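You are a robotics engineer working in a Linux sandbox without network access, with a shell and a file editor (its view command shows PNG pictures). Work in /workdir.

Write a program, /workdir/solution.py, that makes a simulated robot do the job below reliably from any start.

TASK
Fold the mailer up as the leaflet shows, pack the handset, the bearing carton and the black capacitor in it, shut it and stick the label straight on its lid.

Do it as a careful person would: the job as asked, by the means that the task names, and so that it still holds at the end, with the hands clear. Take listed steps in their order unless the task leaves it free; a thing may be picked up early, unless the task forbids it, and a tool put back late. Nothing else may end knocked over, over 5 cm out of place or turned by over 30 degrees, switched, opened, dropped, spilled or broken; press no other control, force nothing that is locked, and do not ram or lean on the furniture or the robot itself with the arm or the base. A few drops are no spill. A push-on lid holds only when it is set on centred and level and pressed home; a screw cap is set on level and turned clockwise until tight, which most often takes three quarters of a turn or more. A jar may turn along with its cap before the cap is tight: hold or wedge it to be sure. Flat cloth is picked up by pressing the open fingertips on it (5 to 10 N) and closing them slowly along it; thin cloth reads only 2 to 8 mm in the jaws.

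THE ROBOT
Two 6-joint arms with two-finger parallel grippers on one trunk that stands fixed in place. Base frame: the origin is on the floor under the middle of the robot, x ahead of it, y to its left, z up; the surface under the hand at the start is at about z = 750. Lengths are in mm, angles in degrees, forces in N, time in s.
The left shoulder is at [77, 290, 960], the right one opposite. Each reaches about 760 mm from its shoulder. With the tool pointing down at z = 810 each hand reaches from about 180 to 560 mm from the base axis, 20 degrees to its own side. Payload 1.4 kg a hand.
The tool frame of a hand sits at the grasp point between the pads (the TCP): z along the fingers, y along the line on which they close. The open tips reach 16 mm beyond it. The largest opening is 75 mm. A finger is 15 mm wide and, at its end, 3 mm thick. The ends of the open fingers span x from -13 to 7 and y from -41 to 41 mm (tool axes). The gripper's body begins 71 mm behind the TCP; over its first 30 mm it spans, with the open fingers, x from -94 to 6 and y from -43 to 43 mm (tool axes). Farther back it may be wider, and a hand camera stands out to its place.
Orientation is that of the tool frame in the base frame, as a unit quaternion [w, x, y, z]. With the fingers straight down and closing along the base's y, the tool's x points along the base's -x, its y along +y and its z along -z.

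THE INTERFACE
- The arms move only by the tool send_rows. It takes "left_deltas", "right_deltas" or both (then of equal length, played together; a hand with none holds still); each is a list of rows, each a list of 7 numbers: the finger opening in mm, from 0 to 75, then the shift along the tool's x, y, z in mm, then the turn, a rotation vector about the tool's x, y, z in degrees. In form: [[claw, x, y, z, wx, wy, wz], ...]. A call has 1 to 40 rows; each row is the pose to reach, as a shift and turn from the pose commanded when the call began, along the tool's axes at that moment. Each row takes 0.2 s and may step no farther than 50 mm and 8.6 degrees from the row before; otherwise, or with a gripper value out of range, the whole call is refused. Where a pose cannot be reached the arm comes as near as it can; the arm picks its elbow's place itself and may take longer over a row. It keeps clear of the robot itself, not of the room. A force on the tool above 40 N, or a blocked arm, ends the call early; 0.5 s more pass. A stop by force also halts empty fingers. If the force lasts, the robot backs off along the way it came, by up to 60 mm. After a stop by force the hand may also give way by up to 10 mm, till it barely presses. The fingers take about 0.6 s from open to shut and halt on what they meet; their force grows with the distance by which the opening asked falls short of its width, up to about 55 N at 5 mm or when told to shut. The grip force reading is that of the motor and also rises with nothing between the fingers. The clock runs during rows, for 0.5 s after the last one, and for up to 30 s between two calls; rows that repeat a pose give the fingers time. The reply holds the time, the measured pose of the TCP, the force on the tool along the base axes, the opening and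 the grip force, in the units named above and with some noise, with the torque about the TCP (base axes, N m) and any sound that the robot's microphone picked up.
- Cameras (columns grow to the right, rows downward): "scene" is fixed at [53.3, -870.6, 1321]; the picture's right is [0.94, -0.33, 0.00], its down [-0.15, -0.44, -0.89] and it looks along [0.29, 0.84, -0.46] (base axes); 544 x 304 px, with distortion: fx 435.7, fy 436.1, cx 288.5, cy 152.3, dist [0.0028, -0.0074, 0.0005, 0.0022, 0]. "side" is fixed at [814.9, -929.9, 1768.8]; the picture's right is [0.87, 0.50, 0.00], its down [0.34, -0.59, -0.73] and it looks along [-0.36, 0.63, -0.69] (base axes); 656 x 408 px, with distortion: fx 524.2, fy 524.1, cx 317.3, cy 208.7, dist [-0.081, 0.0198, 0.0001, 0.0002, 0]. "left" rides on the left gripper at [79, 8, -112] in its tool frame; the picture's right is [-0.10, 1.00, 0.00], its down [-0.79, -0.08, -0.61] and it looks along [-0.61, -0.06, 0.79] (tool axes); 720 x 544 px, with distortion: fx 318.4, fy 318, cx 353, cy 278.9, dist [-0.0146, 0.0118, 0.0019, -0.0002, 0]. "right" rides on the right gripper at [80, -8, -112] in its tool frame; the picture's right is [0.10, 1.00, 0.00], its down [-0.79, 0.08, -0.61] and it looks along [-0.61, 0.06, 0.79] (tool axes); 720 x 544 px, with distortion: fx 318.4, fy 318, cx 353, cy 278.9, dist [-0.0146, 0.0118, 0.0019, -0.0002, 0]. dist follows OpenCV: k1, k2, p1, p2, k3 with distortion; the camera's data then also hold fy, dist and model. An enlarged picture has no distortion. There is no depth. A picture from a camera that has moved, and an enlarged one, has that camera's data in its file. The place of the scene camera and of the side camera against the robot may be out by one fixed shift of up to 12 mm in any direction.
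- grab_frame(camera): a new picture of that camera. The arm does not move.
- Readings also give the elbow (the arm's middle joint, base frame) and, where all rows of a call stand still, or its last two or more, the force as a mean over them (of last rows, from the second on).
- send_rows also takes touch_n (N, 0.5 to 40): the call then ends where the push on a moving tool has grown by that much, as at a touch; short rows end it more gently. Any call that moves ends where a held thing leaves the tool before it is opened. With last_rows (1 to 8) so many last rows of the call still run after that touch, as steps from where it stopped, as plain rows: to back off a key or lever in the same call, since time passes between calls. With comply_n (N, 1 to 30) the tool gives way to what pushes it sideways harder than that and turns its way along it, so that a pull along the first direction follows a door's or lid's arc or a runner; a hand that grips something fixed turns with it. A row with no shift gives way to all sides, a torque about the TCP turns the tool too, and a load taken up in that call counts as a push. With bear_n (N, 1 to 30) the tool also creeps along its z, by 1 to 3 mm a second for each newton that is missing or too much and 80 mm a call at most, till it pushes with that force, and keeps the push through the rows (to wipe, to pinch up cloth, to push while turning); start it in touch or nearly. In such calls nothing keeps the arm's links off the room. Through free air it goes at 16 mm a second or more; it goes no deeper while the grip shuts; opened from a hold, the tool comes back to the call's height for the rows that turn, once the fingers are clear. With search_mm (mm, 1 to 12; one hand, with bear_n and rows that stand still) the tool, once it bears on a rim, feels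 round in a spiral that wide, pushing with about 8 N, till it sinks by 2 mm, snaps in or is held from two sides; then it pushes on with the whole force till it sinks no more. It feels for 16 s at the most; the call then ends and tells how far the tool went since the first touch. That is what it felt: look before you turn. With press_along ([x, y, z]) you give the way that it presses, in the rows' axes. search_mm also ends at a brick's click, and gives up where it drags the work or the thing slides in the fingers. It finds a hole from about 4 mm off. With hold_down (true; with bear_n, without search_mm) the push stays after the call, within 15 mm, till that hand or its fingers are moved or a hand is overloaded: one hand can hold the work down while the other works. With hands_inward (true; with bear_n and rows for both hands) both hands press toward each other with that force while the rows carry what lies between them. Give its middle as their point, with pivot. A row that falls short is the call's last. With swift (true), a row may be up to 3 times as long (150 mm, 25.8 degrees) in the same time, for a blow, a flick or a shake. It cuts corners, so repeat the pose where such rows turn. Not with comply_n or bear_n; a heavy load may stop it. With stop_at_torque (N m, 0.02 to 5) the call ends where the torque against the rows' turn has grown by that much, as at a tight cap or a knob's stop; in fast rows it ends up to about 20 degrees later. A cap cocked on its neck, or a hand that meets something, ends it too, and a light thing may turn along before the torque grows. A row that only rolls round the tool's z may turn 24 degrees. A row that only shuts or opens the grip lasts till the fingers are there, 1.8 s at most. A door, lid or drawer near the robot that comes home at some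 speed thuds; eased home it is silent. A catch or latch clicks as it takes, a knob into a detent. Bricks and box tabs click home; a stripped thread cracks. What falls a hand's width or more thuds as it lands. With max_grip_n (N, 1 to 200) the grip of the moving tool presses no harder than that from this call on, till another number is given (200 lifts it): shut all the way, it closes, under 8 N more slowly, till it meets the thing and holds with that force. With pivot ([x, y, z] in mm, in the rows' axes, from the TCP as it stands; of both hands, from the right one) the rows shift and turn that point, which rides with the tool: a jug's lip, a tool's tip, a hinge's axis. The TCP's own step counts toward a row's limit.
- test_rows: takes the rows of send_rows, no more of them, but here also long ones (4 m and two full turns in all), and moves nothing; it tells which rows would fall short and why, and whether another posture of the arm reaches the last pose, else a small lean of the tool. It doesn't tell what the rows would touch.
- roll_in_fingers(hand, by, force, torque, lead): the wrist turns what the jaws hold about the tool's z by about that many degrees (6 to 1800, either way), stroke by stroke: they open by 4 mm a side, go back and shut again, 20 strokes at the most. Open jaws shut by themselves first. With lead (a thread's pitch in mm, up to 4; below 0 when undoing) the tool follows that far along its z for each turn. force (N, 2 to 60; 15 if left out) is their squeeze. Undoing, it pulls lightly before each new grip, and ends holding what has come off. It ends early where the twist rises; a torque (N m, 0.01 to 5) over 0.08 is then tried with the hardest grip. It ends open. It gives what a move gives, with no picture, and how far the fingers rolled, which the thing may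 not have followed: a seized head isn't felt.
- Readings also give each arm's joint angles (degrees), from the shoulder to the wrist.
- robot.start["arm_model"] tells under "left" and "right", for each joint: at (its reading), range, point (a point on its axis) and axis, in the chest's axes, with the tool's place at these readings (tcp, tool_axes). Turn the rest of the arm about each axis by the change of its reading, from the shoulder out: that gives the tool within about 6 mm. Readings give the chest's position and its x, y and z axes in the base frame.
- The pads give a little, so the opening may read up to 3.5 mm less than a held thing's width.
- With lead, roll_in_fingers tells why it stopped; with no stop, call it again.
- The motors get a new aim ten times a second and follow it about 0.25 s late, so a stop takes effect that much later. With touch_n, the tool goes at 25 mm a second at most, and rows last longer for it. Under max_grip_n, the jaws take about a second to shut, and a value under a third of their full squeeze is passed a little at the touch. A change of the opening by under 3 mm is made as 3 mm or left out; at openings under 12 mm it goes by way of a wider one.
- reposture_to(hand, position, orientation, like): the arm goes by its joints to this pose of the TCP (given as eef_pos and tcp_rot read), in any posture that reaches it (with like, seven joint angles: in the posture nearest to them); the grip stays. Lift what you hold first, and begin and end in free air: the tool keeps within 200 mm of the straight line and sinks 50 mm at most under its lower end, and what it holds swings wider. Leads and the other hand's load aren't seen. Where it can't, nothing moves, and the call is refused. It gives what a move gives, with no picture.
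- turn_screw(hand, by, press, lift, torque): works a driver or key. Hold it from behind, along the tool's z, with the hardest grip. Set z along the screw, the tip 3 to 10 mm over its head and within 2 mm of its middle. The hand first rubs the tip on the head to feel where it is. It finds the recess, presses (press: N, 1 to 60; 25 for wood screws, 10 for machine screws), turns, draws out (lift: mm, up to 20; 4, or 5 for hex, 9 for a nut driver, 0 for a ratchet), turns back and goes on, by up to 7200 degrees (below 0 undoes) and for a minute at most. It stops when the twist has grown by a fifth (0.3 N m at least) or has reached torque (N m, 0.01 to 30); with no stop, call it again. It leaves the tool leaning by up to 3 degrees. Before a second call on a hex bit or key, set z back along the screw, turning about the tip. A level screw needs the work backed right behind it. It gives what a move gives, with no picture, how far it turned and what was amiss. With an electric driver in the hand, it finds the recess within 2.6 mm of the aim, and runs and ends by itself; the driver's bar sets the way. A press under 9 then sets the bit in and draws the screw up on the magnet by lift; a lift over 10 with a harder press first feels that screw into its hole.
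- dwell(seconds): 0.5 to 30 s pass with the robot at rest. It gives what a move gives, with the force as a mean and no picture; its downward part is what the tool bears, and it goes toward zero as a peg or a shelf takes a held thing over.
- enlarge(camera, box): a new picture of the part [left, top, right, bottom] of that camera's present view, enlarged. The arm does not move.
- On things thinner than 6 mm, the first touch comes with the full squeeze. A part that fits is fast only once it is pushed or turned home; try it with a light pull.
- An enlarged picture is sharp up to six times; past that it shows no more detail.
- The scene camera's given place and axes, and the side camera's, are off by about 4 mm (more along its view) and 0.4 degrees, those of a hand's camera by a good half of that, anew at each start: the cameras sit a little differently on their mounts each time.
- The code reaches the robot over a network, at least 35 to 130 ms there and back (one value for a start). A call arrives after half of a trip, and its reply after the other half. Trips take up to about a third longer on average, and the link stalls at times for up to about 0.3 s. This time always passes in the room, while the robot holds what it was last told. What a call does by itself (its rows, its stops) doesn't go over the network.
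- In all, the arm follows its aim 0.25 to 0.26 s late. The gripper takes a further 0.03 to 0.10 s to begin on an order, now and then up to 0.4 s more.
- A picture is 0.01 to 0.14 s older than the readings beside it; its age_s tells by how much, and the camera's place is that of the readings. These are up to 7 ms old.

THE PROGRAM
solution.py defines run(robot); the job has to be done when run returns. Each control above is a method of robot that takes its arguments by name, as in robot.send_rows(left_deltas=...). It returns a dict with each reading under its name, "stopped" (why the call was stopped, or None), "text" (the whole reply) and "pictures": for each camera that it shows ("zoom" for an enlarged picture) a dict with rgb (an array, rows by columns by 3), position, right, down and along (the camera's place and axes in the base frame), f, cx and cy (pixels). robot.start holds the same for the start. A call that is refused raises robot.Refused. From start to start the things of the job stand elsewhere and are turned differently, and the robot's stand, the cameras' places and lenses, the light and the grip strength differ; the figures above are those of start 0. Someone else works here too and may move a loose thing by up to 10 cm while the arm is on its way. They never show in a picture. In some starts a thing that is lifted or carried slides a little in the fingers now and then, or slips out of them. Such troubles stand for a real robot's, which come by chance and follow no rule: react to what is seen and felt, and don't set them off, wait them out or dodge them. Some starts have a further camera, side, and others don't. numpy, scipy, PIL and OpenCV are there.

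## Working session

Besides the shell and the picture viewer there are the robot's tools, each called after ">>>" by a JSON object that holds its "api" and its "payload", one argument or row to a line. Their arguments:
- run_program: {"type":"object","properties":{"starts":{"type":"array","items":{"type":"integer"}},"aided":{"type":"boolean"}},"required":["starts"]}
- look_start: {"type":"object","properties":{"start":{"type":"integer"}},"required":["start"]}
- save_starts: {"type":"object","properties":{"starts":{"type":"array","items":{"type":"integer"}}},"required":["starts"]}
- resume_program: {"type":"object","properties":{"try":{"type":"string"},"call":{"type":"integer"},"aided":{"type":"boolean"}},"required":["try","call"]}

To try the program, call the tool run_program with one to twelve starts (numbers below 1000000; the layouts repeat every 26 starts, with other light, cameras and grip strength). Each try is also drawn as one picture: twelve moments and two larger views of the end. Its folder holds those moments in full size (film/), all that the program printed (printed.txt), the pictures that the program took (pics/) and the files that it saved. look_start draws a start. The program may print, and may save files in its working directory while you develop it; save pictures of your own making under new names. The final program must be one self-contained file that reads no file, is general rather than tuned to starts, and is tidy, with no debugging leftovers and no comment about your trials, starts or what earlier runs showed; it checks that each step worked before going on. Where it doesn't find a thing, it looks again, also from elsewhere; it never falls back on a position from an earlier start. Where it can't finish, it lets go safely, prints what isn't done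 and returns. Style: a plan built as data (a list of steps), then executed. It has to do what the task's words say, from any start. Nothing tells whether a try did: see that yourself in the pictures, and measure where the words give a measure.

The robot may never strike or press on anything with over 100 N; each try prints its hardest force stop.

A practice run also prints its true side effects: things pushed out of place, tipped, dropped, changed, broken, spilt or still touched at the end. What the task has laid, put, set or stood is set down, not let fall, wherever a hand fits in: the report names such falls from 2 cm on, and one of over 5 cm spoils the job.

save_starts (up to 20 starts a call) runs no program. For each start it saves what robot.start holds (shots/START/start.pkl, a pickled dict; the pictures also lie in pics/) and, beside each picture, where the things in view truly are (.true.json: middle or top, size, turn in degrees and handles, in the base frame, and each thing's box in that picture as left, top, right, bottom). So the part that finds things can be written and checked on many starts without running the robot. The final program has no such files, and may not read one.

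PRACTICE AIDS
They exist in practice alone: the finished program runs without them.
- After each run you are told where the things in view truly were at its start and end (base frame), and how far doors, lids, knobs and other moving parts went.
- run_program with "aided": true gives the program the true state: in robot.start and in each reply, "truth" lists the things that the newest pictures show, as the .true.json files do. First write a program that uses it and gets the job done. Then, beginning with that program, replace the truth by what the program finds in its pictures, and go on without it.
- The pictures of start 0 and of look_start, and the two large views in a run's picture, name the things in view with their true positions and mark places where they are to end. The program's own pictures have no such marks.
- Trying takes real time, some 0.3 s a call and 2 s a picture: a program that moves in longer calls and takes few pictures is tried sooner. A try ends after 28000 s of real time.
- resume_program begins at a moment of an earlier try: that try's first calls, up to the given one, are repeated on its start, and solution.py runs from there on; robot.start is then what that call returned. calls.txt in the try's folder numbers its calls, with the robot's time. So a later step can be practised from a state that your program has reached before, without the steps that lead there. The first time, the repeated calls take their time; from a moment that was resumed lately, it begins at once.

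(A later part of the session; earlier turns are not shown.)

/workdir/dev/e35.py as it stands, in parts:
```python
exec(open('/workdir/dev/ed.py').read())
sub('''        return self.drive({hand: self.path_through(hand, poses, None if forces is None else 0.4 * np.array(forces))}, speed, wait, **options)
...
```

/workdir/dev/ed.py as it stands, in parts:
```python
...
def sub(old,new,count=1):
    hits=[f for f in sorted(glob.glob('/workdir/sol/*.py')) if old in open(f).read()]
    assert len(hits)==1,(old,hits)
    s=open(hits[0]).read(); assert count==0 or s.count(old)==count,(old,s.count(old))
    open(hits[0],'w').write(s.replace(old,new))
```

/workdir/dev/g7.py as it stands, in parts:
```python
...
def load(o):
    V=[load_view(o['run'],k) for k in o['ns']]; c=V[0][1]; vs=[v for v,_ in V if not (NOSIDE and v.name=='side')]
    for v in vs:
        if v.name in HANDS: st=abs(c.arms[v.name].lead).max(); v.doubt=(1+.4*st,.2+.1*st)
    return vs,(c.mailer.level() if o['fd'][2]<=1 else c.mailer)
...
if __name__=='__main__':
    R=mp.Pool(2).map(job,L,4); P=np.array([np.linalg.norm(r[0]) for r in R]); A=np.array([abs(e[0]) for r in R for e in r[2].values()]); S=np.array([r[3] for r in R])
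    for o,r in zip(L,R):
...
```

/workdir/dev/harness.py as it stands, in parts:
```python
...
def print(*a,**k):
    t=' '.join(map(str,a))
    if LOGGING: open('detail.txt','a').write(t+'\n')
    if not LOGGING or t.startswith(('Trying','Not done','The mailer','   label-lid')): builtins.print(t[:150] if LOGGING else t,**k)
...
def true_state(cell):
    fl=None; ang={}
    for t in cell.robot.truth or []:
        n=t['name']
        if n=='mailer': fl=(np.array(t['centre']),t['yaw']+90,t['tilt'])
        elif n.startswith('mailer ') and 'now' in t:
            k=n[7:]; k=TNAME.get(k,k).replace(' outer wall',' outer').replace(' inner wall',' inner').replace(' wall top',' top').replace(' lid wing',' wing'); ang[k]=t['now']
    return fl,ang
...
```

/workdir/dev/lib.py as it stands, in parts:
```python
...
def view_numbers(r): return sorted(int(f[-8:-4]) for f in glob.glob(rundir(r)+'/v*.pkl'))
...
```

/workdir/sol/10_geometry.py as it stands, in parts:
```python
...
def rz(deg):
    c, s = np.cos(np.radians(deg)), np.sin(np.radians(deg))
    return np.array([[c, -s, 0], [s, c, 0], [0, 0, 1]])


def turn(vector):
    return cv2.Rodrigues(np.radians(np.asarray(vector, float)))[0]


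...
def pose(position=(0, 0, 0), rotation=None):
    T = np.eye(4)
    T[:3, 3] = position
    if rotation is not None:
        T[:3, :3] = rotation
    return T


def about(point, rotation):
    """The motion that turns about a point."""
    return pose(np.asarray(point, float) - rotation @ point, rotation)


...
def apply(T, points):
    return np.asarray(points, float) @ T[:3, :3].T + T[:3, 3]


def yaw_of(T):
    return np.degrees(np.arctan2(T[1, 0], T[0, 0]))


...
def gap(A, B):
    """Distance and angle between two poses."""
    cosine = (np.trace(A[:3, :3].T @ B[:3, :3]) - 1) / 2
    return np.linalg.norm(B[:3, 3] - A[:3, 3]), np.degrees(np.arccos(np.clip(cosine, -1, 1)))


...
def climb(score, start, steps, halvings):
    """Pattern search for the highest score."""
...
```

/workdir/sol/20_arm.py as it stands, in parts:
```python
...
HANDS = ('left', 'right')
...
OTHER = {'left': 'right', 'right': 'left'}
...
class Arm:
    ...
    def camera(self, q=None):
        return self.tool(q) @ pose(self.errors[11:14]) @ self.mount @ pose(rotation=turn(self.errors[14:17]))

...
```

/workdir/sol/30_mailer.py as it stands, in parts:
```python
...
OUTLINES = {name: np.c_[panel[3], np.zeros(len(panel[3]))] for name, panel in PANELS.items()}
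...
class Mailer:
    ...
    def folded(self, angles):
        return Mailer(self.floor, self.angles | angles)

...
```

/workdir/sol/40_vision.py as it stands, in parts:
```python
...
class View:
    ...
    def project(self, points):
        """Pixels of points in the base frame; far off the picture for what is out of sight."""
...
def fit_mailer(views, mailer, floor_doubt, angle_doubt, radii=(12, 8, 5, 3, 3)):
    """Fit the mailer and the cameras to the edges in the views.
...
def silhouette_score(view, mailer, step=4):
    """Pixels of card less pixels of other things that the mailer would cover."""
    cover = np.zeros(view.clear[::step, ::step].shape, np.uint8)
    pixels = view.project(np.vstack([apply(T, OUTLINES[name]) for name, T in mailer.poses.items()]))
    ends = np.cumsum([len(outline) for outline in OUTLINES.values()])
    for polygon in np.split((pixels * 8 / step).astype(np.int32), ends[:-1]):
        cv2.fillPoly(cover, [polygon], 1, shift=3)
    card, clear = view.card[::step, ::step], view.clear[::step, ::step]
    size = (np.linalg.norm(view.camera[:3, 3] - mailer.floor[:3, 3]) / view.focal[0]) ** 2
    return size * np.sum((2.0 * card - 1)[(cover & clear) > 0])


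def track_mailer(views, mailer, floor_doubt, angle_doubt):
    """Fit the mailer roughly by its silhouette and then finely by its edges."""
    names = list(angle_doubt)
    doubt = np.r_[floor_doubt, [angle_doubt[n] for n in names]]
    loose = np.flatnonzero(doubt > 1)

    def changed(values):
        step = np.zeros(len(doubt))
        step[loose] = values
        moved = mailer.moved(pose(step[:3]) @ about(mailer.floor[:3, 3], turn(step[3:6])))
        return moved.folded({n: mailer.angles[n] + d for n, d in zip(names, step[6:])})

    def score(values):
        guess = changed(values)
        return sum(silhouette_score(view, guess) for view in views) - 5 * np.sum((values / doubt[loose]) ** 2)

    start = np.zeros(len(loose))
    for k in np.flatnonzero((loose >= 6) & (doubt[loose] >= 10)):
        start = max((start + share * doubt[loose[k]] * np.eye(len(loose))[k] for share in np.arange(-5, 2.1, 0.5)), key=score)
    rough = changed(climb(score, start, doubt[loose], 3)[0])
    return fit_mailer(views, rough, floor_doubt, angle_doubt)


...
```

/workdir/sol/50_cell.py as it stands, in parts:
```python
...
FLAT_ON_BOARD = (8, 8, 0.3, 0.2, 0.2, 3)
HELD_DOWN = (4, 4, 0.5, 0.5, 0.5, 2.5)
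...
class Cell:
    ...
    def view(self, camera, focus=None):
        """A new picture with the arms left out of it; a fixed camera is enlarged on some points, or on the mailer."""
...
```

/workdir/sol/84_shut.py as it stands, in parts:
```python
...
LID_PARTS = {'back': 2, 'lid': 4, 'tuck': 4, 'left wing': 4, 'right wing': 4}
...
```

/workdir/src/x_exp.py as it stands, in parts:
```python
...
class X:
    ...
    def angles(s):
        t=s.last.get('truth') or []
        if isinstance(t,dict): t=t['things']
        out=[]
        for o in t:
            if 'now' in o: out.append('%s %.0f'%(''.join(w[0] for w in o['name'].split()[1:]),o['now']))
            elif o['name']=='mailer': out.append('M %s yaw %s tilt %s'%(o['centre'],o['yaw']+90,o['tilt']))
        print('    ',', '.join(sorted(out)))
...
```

```bash
cd /workdir && cat sol/84_shut.py | head -80; grep -n "cell.look(" sol/*.py
```

```text
# ---------------------------------------------------------------------------- shutting the lid

LID_PARTS = {'back': 2, 'lid': 4, 'tuck': 4, 'left wing': 4, 'right wing': 4}
FLAPS = {'tuck': ([(276, -38)], 60, 48), 'left wing': ([(180, 118)], 92, 85), 'right wing': ([(180, -118)], 92, 85)}
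FLAP_LEANS = (30, 45, 57, 70, 82)


def look_at_box(cell):
    for hand in HANDS:
        watch(cell, hand)
    cell.look(HANDS, {'front': 2} | LID_PARTS, (12, 12, 0.3, 0.2, 0.2, 6))


def hold_lid(cell, hand, panel):
    """Steady the upright lid, through its flat wing or by its folded tuck, and press the box onto the board."""
    s, opening = SIGN[hand], 36 if panel == 'tuck' else 58
    if panel == 'tuck':
        bends = cell.mailer.angles['tuck'] - np.array([0, 8, 16])
        grip = pinch_poses(cell, hand, 'tuck', (253, 15 * s), [cell.mailer], 180 + s * np.arange(0, 51, 10), list(bends),
                           opening=opening)[1]
    else:
        bends = [95 - cell.mailer.angles['back']]
        grip = pinch_poses(cell, hand, 'lid', (180, 74 * s), [cell.mailer], -s * np.arange(90, 141, 10), bends, opening=opening,
                           through=(panel,))[1]
        cell.mailer = cell.mailer.folded({'lid': bends[0]})
    pinch(cell, hand, grip, opening)
    cell.grip(hand, 0, 45)
    cell.glide(hand, [grip], -9 * UP)
    cell.look(HANDS, LID_PARTS, (3, 3, 1, 1, 1, 2))


def fold_flap(cell, hand, flap):
    """Fold a flap of the lid over till it stays where it will go into the box."""
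    fold_over(cell, hand, flap, *FLAPS[flap], LID_PARTS, 110, rotations=leaning(cell, FLAP_LEANS))


def release_lid(cell, hand):
    cell.glide(hand, [cell.arms[hand].target()], ZERO)
    let_go(cell, hand, 30, 85)
    watch(cell, hand, 110)
    cell.look(HANDS, LID_PARTS)


LID_MOMENT = 150                        # N mm
LID_SPOT, TUCK_SPOT = 180, 272          # near its hinge, the push on the lid also presses the box onto the board
AJAR, DIPPED, SHUT = 54, 68, 91         # the lid before and after the tuck's edge passes the front wall, and home
TUCKED = 114


def tuck_poses(cell, hand, box):
    """How to push the tuck in under the lid that stands ajar; the last state is that after the lid has dipped."""
    states = stages(box, 'tuck', TUCKED, 15)
    states.append(states[-1].folded({'lid': DIPPED}))
    spots = [(TUCK_SPOT - 14 * (state is states[-1]), 10 * SIGN[hand]) for state in states]
    forces = push_forces(states, 'tuck', spots[0])
    return sweep_poses(cell, hand, 'tuck', spots, states, forces, leaning(cell, (30, 45, 57))), forces, states


def plan_shutting(cell):
    """Which hand presses the lid down and how; the other one first keeps the box from sliding along, then tucks."""
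    box = cell.mailer
    ajar = box.folded({'lid': max(AJAR, box.angles['lid'] + 2)})
    states = stages(box, 'lid', ajar.angles['lid'], 15) + [ajar.folded({'lid': lid, 'tuck': 100}) for lid in (DIPPED, SHUT)]
    places = [np.interp(state.angles['lid'], (0, AJAR), (210, LID_SPOT)) for state in states]
    forces = [state.poses['lid'][:3, 2] * LID_MOMENT / (x - 118) for state, x in zip(states, places)]
    for hand in nearer_first(box.floor[:3, 3]):
        other, s = OTHER[hand], SIGN[hand]
        with suppress(Trouble):
            tucking = swept_by(cell, other, tuck_poses(cell, other, ajar)[0])
            poses = sweep_poses(cell, hand, 'lid', [(x, 10 * s) for x in places], states, forces, beside=tucking)[:-2]
            stop = sweep_poses(cell, other, 'front', (-102, -18 * s), [ajar], [ZERO], leaning(cell, (45, 57, 70)),
                               beside=swept_by(cell, hand, poses))
            return hand, poses, forces[:-2], stop, ajar
    raise Trouble('the hands have no room to shut the lid')


def look_at_lid(cell):
    cell.look(HANDS, {'lid': 6, 'tuck': 8, 'front': 2, 'back': 1}, (6, 6, 0.5, 1, 1, 3))


sol/70_skills.py:275:            cell.look(HANDS, doubts | {panel: 14}, HELD_DOWN)
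sol/80_fold.py:124:    cell.look([hand], floor_doubt=doubt)
sol/80_fold.py:172:    cell.look(['left'], floor_doubt=(8, 8, 10, 2, 7, 3))
sol/80_fold.py:282:    cell.look(['right'], {'front': 5, 'back': 3, 'lid': 3}, (8, 8, 8, 3, 3, 3))
sol/80_fold.py:364:    cell.look(HANDS, {'back': 10, 'lid': 6, 'left wing': 12})
sol/80_fold.py:375:    cell.look(HANDS, {'front': 3, 'back': 3, 'left front ear': 5, 'right front ear': 5})
sol/80_fold.py:389:    cell.look(HANDS, {'front': 3}, HELD_DOWN)
sol/80_fold.py:397:    cell.look(HANDS, {'front': 3, 'back': 3, 'lid': 3})
sol/80_fold.py:409:        cell.look(HANDS, {'front': 3, 'back': 3, 'lid': 3})
sol/80_fold.py:442:    cell.look(HANDS, {'back': 10, 'lid': 5, wing: 14}, HELD_DOWN)
sol/80_fold.py:518:        cell.look(HANDS, {'front': 3, f'{side} outer': 2, f'{holder} outer': 2}, (3, 3, 4, 4, 4, 2))
sol/80_fold.py:575:    cell.look(HANDS, {f'{side} outer': 3, f'{side} inner': 8, 'back': 2, 'lid': 3}, HELD_DOWN)
sol/84_shut.py:11:    cell.look(HANDS, {'front': 2} | LID_PARTS, (12, 12, 0.3, 0.2, 0.2, 6))
sol/84_shut.py:29:    cell.look(HANDS, LID_PARTS, (3, 3, 1, 1, 1, 2))
sol/84_shut.py:41:    cell.look(HANDS, LID_PARTS)
sol/84_shut.py:78:    cell.look(HANDS, {'lid': 6, 'tuck': 8, 'front': 2, 'back': 1}, (6, 6, 0.5, 1, 1, 3))
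sol/84_shut.py:146:    cell.look(HANDS, {'lid': 8}, (8, 8, 0.5, 0.5, 0.5, 4))
sol/86_label.py:62:    cell.look(['left'], {'lid': 2}, (8, 8, 0.3, 0.2, 0.2, 3))
sol/86_label.py:131:    cell.look(HANDS, {'lid': 4})
sol/90_plan.py:82:            cell.look(hands, dict.fromkeys(creases, 22), (30, 30, 0.3, 0.2, 0.2, 12))
sol/90_plan.py:83:            return cell.look(hands, dict.fromkeys(creases, 5))
```

```bash
cd /workdir && sed -n 80,160p sol/84_shut.py; cat > dev/j2.py <<'EOF'
# collect looks of later runs -> dev/looks2.pkl
exec(open('/workdir/dev/lib.py').read())
out=[]
class X: pass
for d in sorted(glob.glob('/workdir/runs/08[127]_start*')):
    r=d.split('/')[-1]; N=view_numbers(r); f=d+'/detail.txt'
    if not os.path.exists(f): continue
    step=None
    for l in open(f):
        m=re.match(r'== \d+ (\w+) ?(.*?) ?\(call',l)
        if m: step=m[1]; args=m[2].split(); continue
        m=re.match(r'\s+\[(\d+) t\d+ (swept|real|recovered|tilt)',l)
        if not m: continue
        n=int(m[1]); ns=[k for k in N if n-4<k<=n]; tag=m[2]
        if not ns or ns[-1]!=n: continue
        while any(b!=a+1 for a,b in zip(ns,ns[1:])): ns.pop(0)
        fd=FLAT_ON_BOARD; ad=None
        if tag=='swept':
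            fd=HELD_DOWN
            if step=='raise_front_wall': ad={'back':3,'left front ear':10,'right front ear':10,'front':14}
            if step=='fold_back_ear': ad={'back':10,'front':2,'%s back ear'%args[0]:14}
            if step=='fold_front_ear': ad={'back':3,'front':2,'%s front ear'%args[0]:14}
            if step=='fold_flap': ad=LID_PARTS|{' '.join(args[1:]):14}
        elif tag=='tilt': fd=(3,3,4,4,4,2); ad={'front':3,args[0]+' outer':2,OTHER[args[0]]+' outer':2}
        elif tag=='real':
            ad={'raise_back_wall':{'back':10,'lid':6,'left wing':12},'raise_front_wall':{'front':3,'back':3,'left front ear':5,'right front ear':5},'hold_box':{'front':3},
                'shift_box':{'front':3,'back':3,'lid':3},'release_box':{'front':3,'back':3,'lid':3},'release_lid':LID_PARTS,'hold_lid':LID_PARTS,'look_at_box':LID_PARTS|{'front':2},'carry_blank':{'front':5,'back':3,'lid':3},
                'tip_blank':{},'slide_to_edge':{},'press_lid':{'lid':8},'smooth_label':{'lid':4}}.get(step)
            if step=='square_back_wall': ad={'back':10,'lid':5,args[0]+' wing':14}
            if step=='roll_side': ad={args[0]+' outer':3,args[0]+' inner':8,'back':2,'lid':3}
            fd={'hold_box':HELD_DOWN,'square_back_wall':HELD_DOWN,'roll_side':HELD_DOWN,'hold_lid':(3,3,1,1,1,2),'look_at_box':(12,12,.3,.2,.2,6),'carry_blank':(8,8,8,3,3,3),
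                'tip_blank':(8,8,10,2,7,3),'slide_to_edge':(15,15,.3,.2,.2,5),'press_lid':(8,8,.5,.5,.5,4)}.get(step,fd)
        if ad is None: continue
        ang={}; fl=None; names=[]
        for k in ns:
            p=pickle.load(open(d+'/v%04d.pkl'%k,'rb')); c=X(); c.robot=X(); c.robot.truth=p['truth']; a,b=true_state(c); ang.update(b); fl=a or fl; names.append(p['name'])
        while names and names[0] not in HANDS: names.pop(0); ns.pop(0)
        if fl is None or not ns or 'to_world' not in p['state']: continue
        W=p['state']['to_world']; out.append(dict(run=r,ns=ns,step=step+' '+tag,fd=fd,ad=ad,pos=apply(W,fl[0]),yaw=fl[1]+yaw_of(W),ang=ang))
pickle.dump(out,open('/workdir/dev/looks2.pkl','wb')); print(len(out)); import collections; print(collections.Counter(o['step'] for o in out))
EOF
python3 dev/j2.py
```

```text
def turn_on(cell, hand, panel, angle, force):
    """Turn a panel further with the fingertips that rest on it."""
    box, arm = cell.mailer, cell.arms[hand]
    spot = apply(inv(box.poses[panel]), arm.tip())
    states = stages(box, panel, angle, 12)[1:]
    poses = [pose(state.point(panel, *spot) - arm.tip()) @ arm.tool() for state in states]
    push_through(cell, hand, poses, [force * state.poses[panel][:3, 2] for state in states], 40, 4)
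    cell.mailer = states[-1]


def bring_to(cell, hand, panel, angle, force, beyond=3):
    """Turn a panel of the lid on till it is seen at an angle, or at most so far beyond it."""
    for _ in range(3):
        if -3 < cell.mailer.angles[panel] - angle < beyond:
            return
        turn_on(cell, hand, panel, angle, force)
        look_at_lid(cell)
    if not -5 < cell.mailer.angles[panel] - angle < beyond + 2:
        raise Trouble(f'the {panel} does not follow the {hand} hand')


def lower_lid(cell):
    """Press the lid down till it stands ajar; gives the hand that holds it there."""
    hand, poses, forces, stop, ajar = plan_shutting(cell)
    other = OTHER[hand]
    cell.approach(other, stop[0], 0)
    cell.glide(other, stop[1:])
    cell.settle(other)
    cell.travel(hand, poses[0], 0)
    cell.glide(hand, poses[1:3])
    cell.glide(other, stop[-1:], 1.5 * ajar.floor[:3, 0])
    push_through(cell, hand, poses[3:], forces[1:], 40, 4)
    cell.mailer = ajar
    cell.glide(other, stop[1::-1], ZERO)
    watch(cell, other, 70)
    look_at_lid(cell)
    bring_to(cell, hand, 'lid', AJAR, 2)
    return hand


def shut_lid(cell):
    """Lower the lid with one hand, steer its tuck in behind the front wall with the other, and push it home."""
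    if cell.mailer.angles['lid'] > DIPPED - 4:
        return
    hand = lower_lid(cell)
    other = OTHER[hand]
    poses, forces, states = tuck_poses(cell, other, cell.mailer)
    cell.travel(other, poses[0], 0)
    cell.glide(other, poses[1:3])
    push_through(cell, other, poses[3:-1], forces[1:-1], 40, 4)
    cell.mailer = states[-2]
    look_at_lid(cell)
    bring_to(cell, other, 'tuck', TUCKED, 2.5)
    bring_to(cell, hand, 'lid', DIPPED, 4, SHUT - DIPPED)
    cell.glide(other, [backed(pose(-8 * cell.mailer.floor[:3, 0]) @ cell.arms[other].target(), 40)], ZERO)
    watch(cell, other, 70)
    push_home(cell, hand)


def push_home(cell, hand):
    turn_on(cell, hand, 'lid', SHUT, 3)
    cell.mailer = cell.mailer.folded({'tuck': 89})
    cell.glide(hand, [cell.arms[hand].target()], -6 * UP, wait=4)
    lift_off(cell, hand, 50)
    watch(cell, hand)
    cell.look(HANDS, {'lid': 8}, (8, 8, 0.5, 0.5, 0.5, 4))


def press_lid(cell):
    """Push the lid home again if it has risen."""
    box = cell.mailer
    if DIPPED - 4 < box.angles['lid'] < SHUT - 3:
        hand = nearer_first(box.floor[:3, 3])[0]
        come_down(cell, hand, pin_pose(cell, hand, [box.point('lid', 205, 0, -CARD / 2)], without=('lid',)), 1, most=25)
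        push_home(cell, hand)
812
Counter({'roll_side tilt': 71, 'hold_box real': 67, 'fold_flap swept': 66, 'shift_box real': 56, 'fold_back_ear swept': 53, 'fold_front_ear swept': 53, 'release_box real': 50, 'roll_side real': 49, 'hold_lid real': 45, 'release_lid real': 44, 'square_back_wall real': 41, 'slide_to_edge real': 31, 'tip_blank real': 29, 'carry_blank real': 29, 'raise_back_wall real': 28, 'raise_front_wall swept': 28, 'raise_front_wall real': 28, 'look_at_box real': 23, 'smooth_label real': 20, 'press_lid real': 1})
```

```bash
cd /workdir && export OMP_NUM_THREADS=1 OPENBLAS_NUM_THREADS=1; time NOSIDE=1 LOOKS=dev/appr.pkl python3 dev/g7.py | tail -70
```

```text
080_start10 506 roll_side left [47.2 70.5] -13.7  share 0.16
080_start18 567 roll_side left [10.4 50.2] -6.3  share 0.23
080_start2 487 roll_side left [ 54.3 113.7] -12.9  share 0.09
080_start2 649 roll_side left [ 36.2 101.8] -3.1  share 0.22
080_start20 156 slide_to_edge  [ 26.2 -61.6] 16.9  share 0.12
080_start21 429 roll_side left [ 27.9 104.6] -15.5  share 0.11
081_start12 206 slide_to_edge  [12.2 64.2] -14.5  share 0.14
081_start12 418 hold_box right [1.2 5.1] -0.5  share 0.82
081_start7 112 slide_to_edge  [-5.1 79.2] -16.2  share 0.15
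081_start9 115 tip_blank  [20.7 66.8] -6.5  share 0.20
082_start32 113 tip_blank  [13.2 66.5] -16.1  share 0.13
082_start33 116 slide_to_edge  [  0.4 113.2] -26.2  share 0.09
087_start303 932 hold_lid right tuck [-1.  -4.1] 0.5  share 0.62
087_start306 180 tip_blank  [-6.7 74.8] -8.3  share 0.11
087_start306 209 tip_blank  [ 8.8 64. ] -16.3  share 0.11
087_start306 238 tip_blank  [-7.6 75.1] -8.0  share 0.09
087_start306 267 tip_blank  [-8.3 75.5] -7.8  share 0.10
087_start306 296 tip_blank  [-7.7 75.1] -7.9  share 0.10
087_start309 72 slide_to_edge  [-44.4 -91.8] 2.2  share 0.06
087_start309 96 slide_to_edge  [-44.6 -90.8] 1.3  share 0.06
087_start309 120 slide_to_edge  [-45.3 -90.8] 0.8  share 0.06
087_start309 144 slide_to_edge  [-47.9 -85.5] -0.1  share 0.06
087_start309 168 slide_to_edge  [-50.8 -87.6] -0.5  share 0.06
087_start323 144 tip_blank  [ 4.8 66. ] -18.0  share 0.11
087_start323 197 tip_blank  [ 0.6 67.9] -17.6  share 0.12
087_start323 250 tip_blank  [ 5.5 68.7] -18.1  share 0.11
numpy/_core/fromnumeric.py:3860: RuntimeWarning: Mean of empty slice.
  return _methods._mean(a, axis=axis, dtype=dtype,
numpy/_core/_methods.py:144: RuntimeWarning: invalid value encountered in scalar divide
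  ret = ret.dtype.type(ret / rcount)
Traceback (most recent call last):
  File "/workdir/dev/g7.py", line 20, in <module>
    print('n',len(R),'pos median %.1f p90 %.1f >4: %d'%(np.median(P),np.percentile(P,90),(P>4).sum()),'angle median %.1f p90 %.1f >7: %d of %d'%(np.median(A),np.percentile(A,90),(A>7).sum(),len(A)),'share p5 %.2f'%np.percentile(S,5),'cpu %.1f'%np.mean([r[4] for r in R]))
                                                                                                                                                              ~~~~~~~~~~~~~^^^^^^
IndexError: index -1 is out of bounds for axis 0 with size 0

real	0m29.934s
user	0m54.934s
sys	0m1.840s
```

```bash
cd /workdir && export OMP_NUM_THREADS=1 OPENBLAS_NUM_THREADS=1; sed -i 's/A=np.array(\[abs(e\[0\]) for r in R for e in r\[2\].values()\]);/A=np.array([abs(e[0]) for r in R for e in r[2].values()] or [0]);/' dev/g7.py
cat > dev/vc1.py <<'EOF'
def silhouette_score(view, mailer, step=4):
    """Pixels of card less pixels of other things that the mailer would cover."""
    cover = np.zeros(view.clear[::step, ::step].shape, np.uint8)
    pixels = view.project(np.vstack([apply(T, OUTLINES[name]) for name, T in mailer.poses.items()]))
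    ends = np.cumsum([len(outline) for outline in OUTLINES.values()])
    for polygon in np.split((pixels * 8 / step).astype(np.int32), ends[:-1]):
        cv2.fillPoly(cover, [polygon], 1, shift=3)
    card, clear = view.card[::step, ::step], view.clear[::step, ::step]
    return np.sum((2.0 * card - 1)[(cover & clear) > 0])


def track_mailer(views, mailer, floor_doubt, angle_doubt):
    """Fit the mailer roughly by its silhouette and then finely by its edges."""
    names = list(angle_doubt)
    doubt = np.r_[floor_doubt, [angle_doubt[n] for n in names]]
    loose = np.flatnonzero(doubt > 1)
    pixel_areas = [(np.linalg.norm(view.camera[:3, 3] - mailer.floor[:3, 3]) / view.focal[0]) ** 2 for view in views]

    def changed(values):
        step = np.zeros(len(doubt))
        step[loose] = values
        moved = mailer.moved(pose(step[:3]) @ about(mailer.floor[:3, 3], turn(step[3:6])))
        return moved.folded({n: mailer.angles[n] + d for n, d in zip(names, step[6:])})

    def score(values):
        guess = changed(values)
        return np.dot(pixel_areas, [silhouette_score(view, guess) for view in views]) - 5 * np.sum((values / doubt[loose]) ** 2)

    start = np.zeros(len(loose))
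    for k in np.flatnonzero((loose >= 6) & (doubt[loose] >= 10)):
        start = max((start + share * doubt[loose[k]] * np.eye(len(loose))[k] for share in np.arange(-5, 2.1, 0.5)), key=score)
    rough = changed(climb(score, start, doubt[loose], 3)[0])
    return fit_mailer(views, rough, floor_doubt, angle_doubt)
EOF
NOSIDE=1 LOOKS=dev/appr.pkl python3 dev/g7.py dev/vc1.py| tail -40; echo WITH SIDE;  LOOKS=dev/appr.pkl python3 dev/g7.py dev/vc1.py| tail -40
```

```text
080_start2 583 hold_box right [-1.8 -4.4] 0.4  share 0.61
081_start11 294 hold_box right [-0.7 -4.6] 0.3  share 0.67
087_start303 932 hold_lid right tuck [-1.  -4.1] 0.5  share 0.62
n 363 pos median 1.5 p90 2.6 >4: 3 angle median 0.0 p90 0.0 >7: 0 of 1 share p5 0.50 cpu 0.1
WITH SIDE
081_start1 1009 hold_lid right tuck [-0.3 -4.8] -0.3  share 0.65
081_start11 294 hold_box right [-0.8 -4.4] 0.3  share 0.63
087_start303 932 hold_lid right tuck [-1.  -4.1] 0.5  share 0.62
n 363 pos median 1.3 p90 2.3 >4: 3 angle median 0.0 p90 0.0 >7: 0 of 1 share p5 0.52 cpu 0.2
```

```bash
cd /workdir && export OMP_NUM_THREADS=1 OPENBLAS_NUM_THREADS=1; (time NOSIDE=1 LOOKS=dev/looks2.pkl python3 dev/g7.py) > dev/A.txt 2>&1; tail -80 dev/A.txt
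```

```text
081_start11 281 raise_front_wall swept [ 0.5 -3.5] 0.4 LFE 13(1) RFE 5(1) share 0.73
081_start11 304 hold_box real [-0.1  4.3] 0.6  share 0.75
081_start11 461 roll_side tilt [0.4 0.9] 1.0 RO 21(12) share 0.71
081_start11 505 roll_side real [0.5 2.5] -0.1 LI -8(-2) share 0.72
081_start11 1013 fold_flap swept [-1.  0.] 0.5 tuck 12(-1) share 0.64
081_start12 405 raise_front_wall swept [ 0.8 -1.8] -0.6 front 7(4) share 0.75
081_start21 248 raise_front_wall swept [ 0.2 -0.9] -0.3 front 11(3) share 0.69
081_start22 169 tip_blank real [ 0.6 -4. ] -1.4  share 0.77
081_start22 293 raise_front_wall swept [ 0.6 -1.4] -0.2 front 19(4) share 0.71
081_start22 316 hold_box real [1.  4.1] 0.6  share 0.73
081_start9 460 roll_side real [-1.2  0.2] -0.4 LI -8(-2) share 0.73
082_start10 351 hold_box real [2.6 4.1] -0.5  share 0.86
082_start10 521 roll_side real [-0.2  2.4] 0.0 LI -9(-2) share 0.70
082_start10 942 fold_flap swept [-0.6 -0.7] -0.3 tuck 9(0) share 0.63
082_start11 339 square_back_wall real [0.2 1.8] 0.1 LW -34(3) share 0.60
082_start19 350 raise_front_wall swept [-1.  -2.7] 0.1 front 18(4) share 0.65
082_start19 540 roll_side real [-1.1 -0.4] 0.2 LI -8(-2) share 0.68
082_start28 456 roll_side real [-1.   1.5] 0.1 LI -9(-2) share 0.66
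082_start29 1029 fold_flap swept [-2.5 -1. ] -0.1 tuck 10(-1) share 0.65
082_start32 267 hold_box real [-1.6  5.7] -0.2  share 0.74
082_start50 250 raise_front_wall swept [-1.  -0.9] 0.3 LFE 14(1) front 30(5) share 0.74
082_start50 258 raise_front_wall real [-1.8  0.3] 0.1 front 26(29) share 0.64
082_start50 917 fold_flap swept [-0.5 -1.2] 0.4 tuck 8(-1) RW 4(4) share 0.69
087_start300 1136 look_at_box real [-1.   1.6] 0.5 RW -57(-73) share 0.53
087_start300 1151 hold_lid real [-2.   0.6] 1.3 lid 4(4) RW -49(-57) share 0.55
087_start300 1183 fold_flap swept [-2.1 -0.5] 0.3 tuck 11(-5) RW -40(-49) share 0.58
087_start300 1211 fold_flap swept [-0.9 -1.5] 0.6 tuck 8(11) share 0.61
087_start320 325 hold_box real [-2.   5.7] 0.3  share 0.78
n 812 pos median 1.1 p90 2.4 >4: 6 angle median 0.9 p90 2.7 >7: 24 of 1917 share p5 0.57 cpu 0.2

real	1m58.793s
user	3m41.303s
sys	0m4.605s
```

```bash
cd /workdir && export OMP_NUM_THREADS=1 OPENBLAS_NUM_THREADS=1; NOSIDE=1 LOOKS=dev/looks2.pkl python3 dev/g7.py dev/vc1.py > dev/B.txt 2>&1; tail -40 dev/B.txt; echo WITH; LOOKS=dev/looks2.pkl python3 dev/g7.py dev/vc1.py | tail -30
```

```text
081_start11 200 carry_blank real [-1.1 -1.7] -2.4 back -8(-12) lid 6(-1) share 0.74
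081_start11 281 raise_front_wall swept [ 0.4 -3.5] 0.4 LFE 12(1) share 0.73
081_start11 461 roll_side tilt [0.4 0.4] 1.0 RO 21(12) share 0.72
081_start11 1013 fold_flap swept [-1.1  0.2] 0.5 tuck 12(-1) share 0.65
081_start12 405 raise_front_wall swept [ 0.8 -1.9] -0.6 front 9(4) share 0.77
081_start22 293 raise_front_wall swept [ 0.6 -1.4] -0.2 front 19(4) share 0.71
081_start9 460 roll_side real [-0.2  1.2] -0.2 LI -12(-2) share 0.73
082_start10 351 hold_box real [2.3 3.5] -0.5 front -5(-1) share 0.87
082_start10 521 roll_side real [-0.2  1.9] 0.0 LI -9(-2) share 0.71
082_start10 942 fold_flap swept [-0.6 -0.7] -0.3 tuck 9(0) share 0.63
082_start11 339 square_back_wall real [0.3 1.9] 0.1 LW -32(3) share 0.62
082_start19 350 raise_front_wall swept [-1.  -2.7] 0.1 front 18(4) share 0.65
082_start19 540 roll_side real [-1.1 -0.7] 0.2 LI -7(-2) share 0.69
082_start28 456 roll_side real [-0.7  1.3] 0.1 LI -9(-2) share 0.67
082_start29 1029 fold_flap swept [-2.5 -1. ] -0.1 tuck 10(-1) share 0.65
082_start32 267 hold_box real [-1.4  5.2] -0.2  share 0.74
082_start50 250 raise_front_wall swept [-1.  -0.5] 0.3 front 29(5) share 0.73
082_start50 258 raise_front_wall real [-1.8  0.3] 0.1 front 26(29) share 0.64
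082_start50 917 fold_flap swept [-0.5 -1.2] 0.4 tuck 8(-1) RW 4(4) share 0.69
087_start300 1136 look_at_box real [-1.   1.6] 0.5 RW -57(-73) share 0.53
087_start300 1151 hold_lid real [-2.1  0. ] 1.2 lid 4(4) RW -50(-57) share 0.55
087_start300 1183 fold_flap swept [-2.1 -0.5] 0.3 tuck 11(-5) RW -40(-49) share 0.58
087_start300 1211 fold_flap swept [-0.9 -1.5] 0.6 tuck 8(11) share 0.61
087_start320 325 hold_box real [-2.   4.8] 0.3  share 0.75
n 812 pos median 1.1 p90 2.3 >4: 3 angle median 0.9 p90 2.7 >7: 22 of 1917 share p5 0.57 cpu 0.3
WITH
081_start11 200 carry_blank real [-1.4 -1.8] -2.4 back -9(-12) lid 7(-1) share 0.76
081_start11 281 raise_front_wall swept [ 0.1 -3. ] 0.4 LFE 12(1) share 0.74
081_start11 451 roll_side tilt [-1.   0.3] 0.8 RO 12(-2) share 0.69
081_start11 461 roll_side tilt [0.2 0.3] 0.9 RO 16(12) share 0.68
081_start9 460 roll_side real [-0.2  0.8] -0.2 LI -12(-2) share 0.77
082_start10 521 roll_side real [0.1 2.2] -0.0 LI -9(-2) share 0.72
082_start11 339 square_back_wall real [0.2 1.6] 0.1 LW -31(3) share 0.61
082_start12 572 roll_side tilt [-1.4 -4.1] 0.0  share 0.78
082_start19 350 raise_front_wall swept [-0.6 -2.4] 0.1 front 16(4) share 0.63
082_start19 540 roll_side real [-1.1 -0.4] 0.2 LI -7(-2) share 0.70
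082_start28 456 roll_side real [-0.3  1.1] 0.1 LI -9(-2) share 0.73
082_start50 250 raise_front_wall swept [-1.  -0.6] 0.2 front 29(5) share 0.75
082_start50 258 raise_front_wall real [-0.9  0.1] 0.1 front 23(29) LFE 13(13) share 0.67
087_start300 1136 look_at_box real [-1.   1.6] 0.5 RW -57(-73) share 0.53
087_start300 1151 hold_lid real [-2.1  0. ] 1.2 lid 4(4) RW -50(-57) share 0.55
087_start300 1183 fold_flap swept [-2.1 -0.5] 0.3 tuck 11(-5) RW -40(-49) share 0.58
087_start300 1211 fold_flap swept [-0.9 -1.5] 0.6 tuck 8(11) share 0.61
087_start320 325 hold_box real [-2.   4.8] 0.3  share 0.75
n 812 pos median 1.1 p90 2.2 >4: 2 angle median 0.8 p90 2.6 >7: 18 of 1917 share p5 0.59 cpu 0.3
```

```bash
cd /workdir && export OMP_NUM_THREADS=1 OPENBLAS_NUM_THREADS=1; cat dev/ed.py; cat > dev/e36.py <<'EOF'
exec(open('/workdir/dev/ed.py').read())
sub("""    size = (np.linalg.norm(view.camera[:3, 3] - mailer.floor[:3, 3]) / view.focal[0]) ** 2
    return size * np.sum((2.0 * card - 1)[(cover & clear) > 0])
""","""    return np.sum((2.0 * card - 1)[(cover & clear) > 0])
""")
sub("""    loose = np.flatnonzero(doubt > 1)
""","""    loose = np.flatnonzero(doubt > 1)
    pixel_areas = [(np.linalg.norm(view.camera[:3, 3] - mailer.floor[:3, 3]) / view.focal[0]) ** 2 for view in views]
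""")
sub("""        return sum(silhouette_score(view, guess) for view in views) - 5""","""        return np.dot(pixel_areas, [silhouette_score(view, guess) for view in views]) - 5""")
EOF
python3 dev/e36.py; cat > dev/j3.py <<'EOF'
# does approach notice a moved mailer?
exec(open('/workdir/dev/g7.py').read().split("def job")[0])
def job(a):
    i,o=a; rng=np.random.default_rng(i); vs,m=load(o); d=rng.uniform(20,100); t=rng.uniform(0,6.3)
    m2=m.moved(pose((d*np.cos(t),d*np.sin(t),0))@about(m.floor[:3,3],rz(rng.uniform(-10,10))))
    mm,sh=track_mailer(vs,m2,o['fd'],o['ad'])
    return d,sh,np.greater(gap(m2.floor,mm.floor),(9,5)).any(),np.linalg.norm(mm.floor[:2,3]-o['pos'][:2])
if __name__=='__main__':
    R=np.array(mp.Pool(2).map(job,list(enumerate(L)),4))
    miss=(R[:,1]>=.35)&(R[:,2]==0); wrong=(R[:,1]>=.35)&(R[:,3]>8)
    print('n',len(R),'missed',miss.sum(),'found',((R[:,1]>=.35)&(R[:,3]<=8)).sum(),'wrong but accepted',wrong.sum())
    for o,r in zip(L,R):
        if r[1]>=.35 and r[3]>8: print(o['run'],o['ns'],o['step'],r*[1,100,1,1])
EOF
NOSIDE=1 LOOKS=dev/appr.pkl python3 dev/j3.py
```

```text
import glob
def sub(old,new,count=1):
    hits=[f for f in sorted(glob.glob('/workdir/sol/*.py')) if old in open(f).read()]
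    assert len(hits)==1,(old,hits)
    s=open(hits[0]).read(); assert count==0 or s.count(old)==count,(old,s.count(old))
    open(hits[0],'w').write(s.replace(old,new))
n 363 missed 0 found 347 wrong but accepted 3
081_start12 [500, 501, 502] hold_box right [73.9 41.3  1.  11.6]
081_start21 [259, 260, 261] hold_box right [96.5 43.4  1.  10.8]
087_start317 [298, 299] hold_box right [86.3 39.9  1.  14. ]
```

```bash
cd /workdir && export OMP_NUM_THREADS=1 OPENBLAS_NUM_THREADS=1; grep -n "corrections\|cell.fixed" sol/*.py; sed -i "s/if not (NOSIDE and v.name=='side')\]/if not (NOSIDE and v.name=='side') and not (NOSIDE=='2' and v.name=='scene')]/" dev/g7.py; NOSIDE=2 LOOKS=dev/appr.pkl python3 dev/g7.py | tail -20;  NOSIDE=2 LOOKS=dev/looks2.pkl python3 dev/g7.py | tail -60
```

```text
sol/50_cell.py:27:        self.corrections = {}
sol/50_cell.py:351:            view = View(picture, self.corrections.get(camera, np.eye(4)) @ camera_pose(picture), (1.0, 0.08))
sol/50_cell.py:381:        views = [self.view(camera) for camera in (*cameras, *self.corrections)]
sol/60_survey.py:71:    for camera in cell.fixed:
sol/60_survey.py:75:            cell.corrections[camera] = view.camera @ inv(given)
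082_start22 784 put_in handset [-2.  1.] -0.1  share 0.39
082_start22 981 shut_lid  [-1.4  1.1] 1.4  share 0.38
082_start28 670 put_in bearing carton [-1.4  1.1] 0.2  share 0.37
082_start28 784 put_in handset [-1.4  1.7] 0.0  share 0.38
082_start29 111 tip_blank  [0.6 1.9] -0.1  share 0.29
082_start29 257 hold_box right [-1.3 -4.9] -0.5  share 0.74
082_start32 113 tip_blank  [-1.5  4.4] 0.6  share 0.92
082_start32 1045 shut_lid  [-5.9  4.1] 0.1  share 0.25
082_start50 637 put_in bearing carton [-1.2  0.6] 0.0  share 0.38
082_start50 806 put_in handset [-1.7  2.3] -0.1  share 0.39
087_start300 993 put_in bearing carton [-0.3 -0.3] -0.3  share 0.36
087_start300 1111 put_in handset [-1.2 -1. ] 0.1  share 0.36
087_start313 325 hold_box right [ 0.5 -4. ] -0.4  share 0.70
087_start317 758 put_in handset [-1.   1.7] -0.4  share 0.39
087_start320 673 put_in bearing carton [-1.8  1.4] 0.1  share 0.37
087_start320 791 put_in handset [-1.3  2.1] 0.4  share 0.36
087_start323 144 tip_blank  [-3.   1.7] 0.4  share 0.25
087_start323 197 tip_blank  [-2.5  1.4] 0.2  share 0.27
087_start323 250 tip_blank  [-2.6  1.6] 0.2  share 0.27
n 363 pos median 1.9 p90 3.2 >4: 17 angle median 0.0 p90 0.0 >7: 0 of 1 share p5 0.38 cpu 0.1
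081_start0 242 raise_front_wall swept [ 0.5 -1.8] 0.1 front 12(5) share 0.68
081_start1 281 raise_front_wall swept [ 0.8 -2.6] -0.4 front 8(5) share 0.76
081_start1 304 hold_box real [-0.5  5.5] 0.7  share 0.81
081_start1 503 roll_side real [-0.5  0.2] 0.2 LI -7(-2) share 0.74
081_start10 351 hold_box real [2.7 3.4] -0.1 front -5(-1) share 0.86
081_start11 200 carry_blank real [-1.  -1.8] -2.6 back -10(-12) lid 7(-1) share 0.74
081_start11 281 raise_front_wall swept [ 0.9 -3.6] 0.3 front 11(4) share 0.74
081_start11 304 hold_box real [-1.5  4. ] 0.3  share 0.76
081_start11 505 roll_side real [0.4 1.9] -0.3 LI -9(-2) share 0.78
081_start12 405 raise_front_wall swept [ 1.2 -1.7] -0.8 front 8(4) share 0.82
081_start13 353 hold_box real [0.  4.2] -0.1  share 0.77
081_start19 169 tip_blank real [-1.3 -4.9] -1.8  share 0.76
081_start21 248 raise_front_wall swept [ 0.3 -0.9] -0.4 front 10(3) share 0.68
081_start22 169 tip_blank real [-0.  -4.8] -1.6  share 0.74
081_start22 293 raise_front_wall swept [ 0.2 -1.7] -0.3 front 19(4) share 0.71
081_start22 316 hold_box real [0.2 4.5] 0.7  share 0.76
081_start9 130 tip_blank real [-0.1 -4.9] -2.1  share 0.75
081_start9 460 roll_side real [-0.7  2.1] -0.4 LI -12(-2) share 0.74
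082_start10 351 hold_box real [2.8 4.1] -0.5 front -5(-1) share 0.88
082_start10 521 roll_side real [-0.3  2. ] -0.1 LI -10(-2) share 0.67
082_start10 911 fold_flap swept [ 0.7 -0.1] 0.2 tuck -10(-2) share 0.66
082_start10 942 fold_flap swept [-0.7 -0.3] -0.0 tuck 9(0) share 0.58
082_start11 308 hold_box real [-1.3  3.9] -0.5  share 0.76
082_start19 312 raise_back_wall real [-3.7 -1.7] -0.3  share 0.75
082_start19 540 roll_side real [-1.  -0.6] 0.2 LI -8(-2) share 0.62
082_start22 167 tip_blank real [-0.3 -4.3] -1.4  share 0.77
082_start22 251 raise_back_wall real [-4.8 -0.6] -0.7  share 0.60
082_start22 312 hold_box real [-0.2  4.2] -0.2  share 0.72
082_start28 310 hold_box real [-1.6  4.9] -0.2  share 0.77
082_start29 267 hold_box real [-0.6  4.3] 0.6  share 0.80
082_start29 1029 fold_flap swept [-2.1 -1.6] -0.3 tuck 10(-1) share 0.68
082_start32 267 hold_box real [-0.4  6.1] 0.3  share 0.80
082_start33 324 raise_front_wall swept [ 0.5 -3.1] 0.2 front 10(4) share 0.77
082_start49 231 carry_blank real [ 0.5 -4. ] -1.8  share 0.81
082_start50 130 tip_blank real [-0.6 -4.6] -1.3  share 0.80
082_start50 258 raise_front_wall real [-1.7  0. ] 0.1 front 26(29) LFE 4(13) share 0.57
082_start50 595 shift_box real [-0.2  2.3] 0.4 front -8(-2) share 0.67
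082_start50 917 fold_flap swept [-0.8  0.9] 0.7 tuck 9(-1) RW 5(4) share 0.65
087_start300 1136 look_at_box real [-0.8  2.1] 0.3 RW -63(-73) share 0.48
087_start300 1151 hold_lid real [-1.8  1.2] 1.0 RW -56(-57) share 0.50
087_start300 1183 fold_flap swept [-1.6 -0.1] -0.1 lid 5(4) tuck 6(-5) RW -42(-49) share 0.55
087_start300 1239 hold_lid real [-1.5  0.2] 0.4  share 0.38
087_start300 1269 fold_flap swept [-0.8 -0.6] 0.1  share 0.38
087_start320 305 raise_front_wall swept [-0.3 -1.9] -0.3 front 14(5) share 0.71
087_start320 325 hold_box real [-1.6  4.8] 0.6  share 0.77
087_start320 903 fold_flap swept [-1.9 -0.8] 0.3 tuck 8(-2) share 0.56
n 812 pos median 1.2 p90 2.5 >4: 20 angle median 0.8 p90 2.6 >7: 25 of 1917 share p5 0.52 cpu 0.2
```

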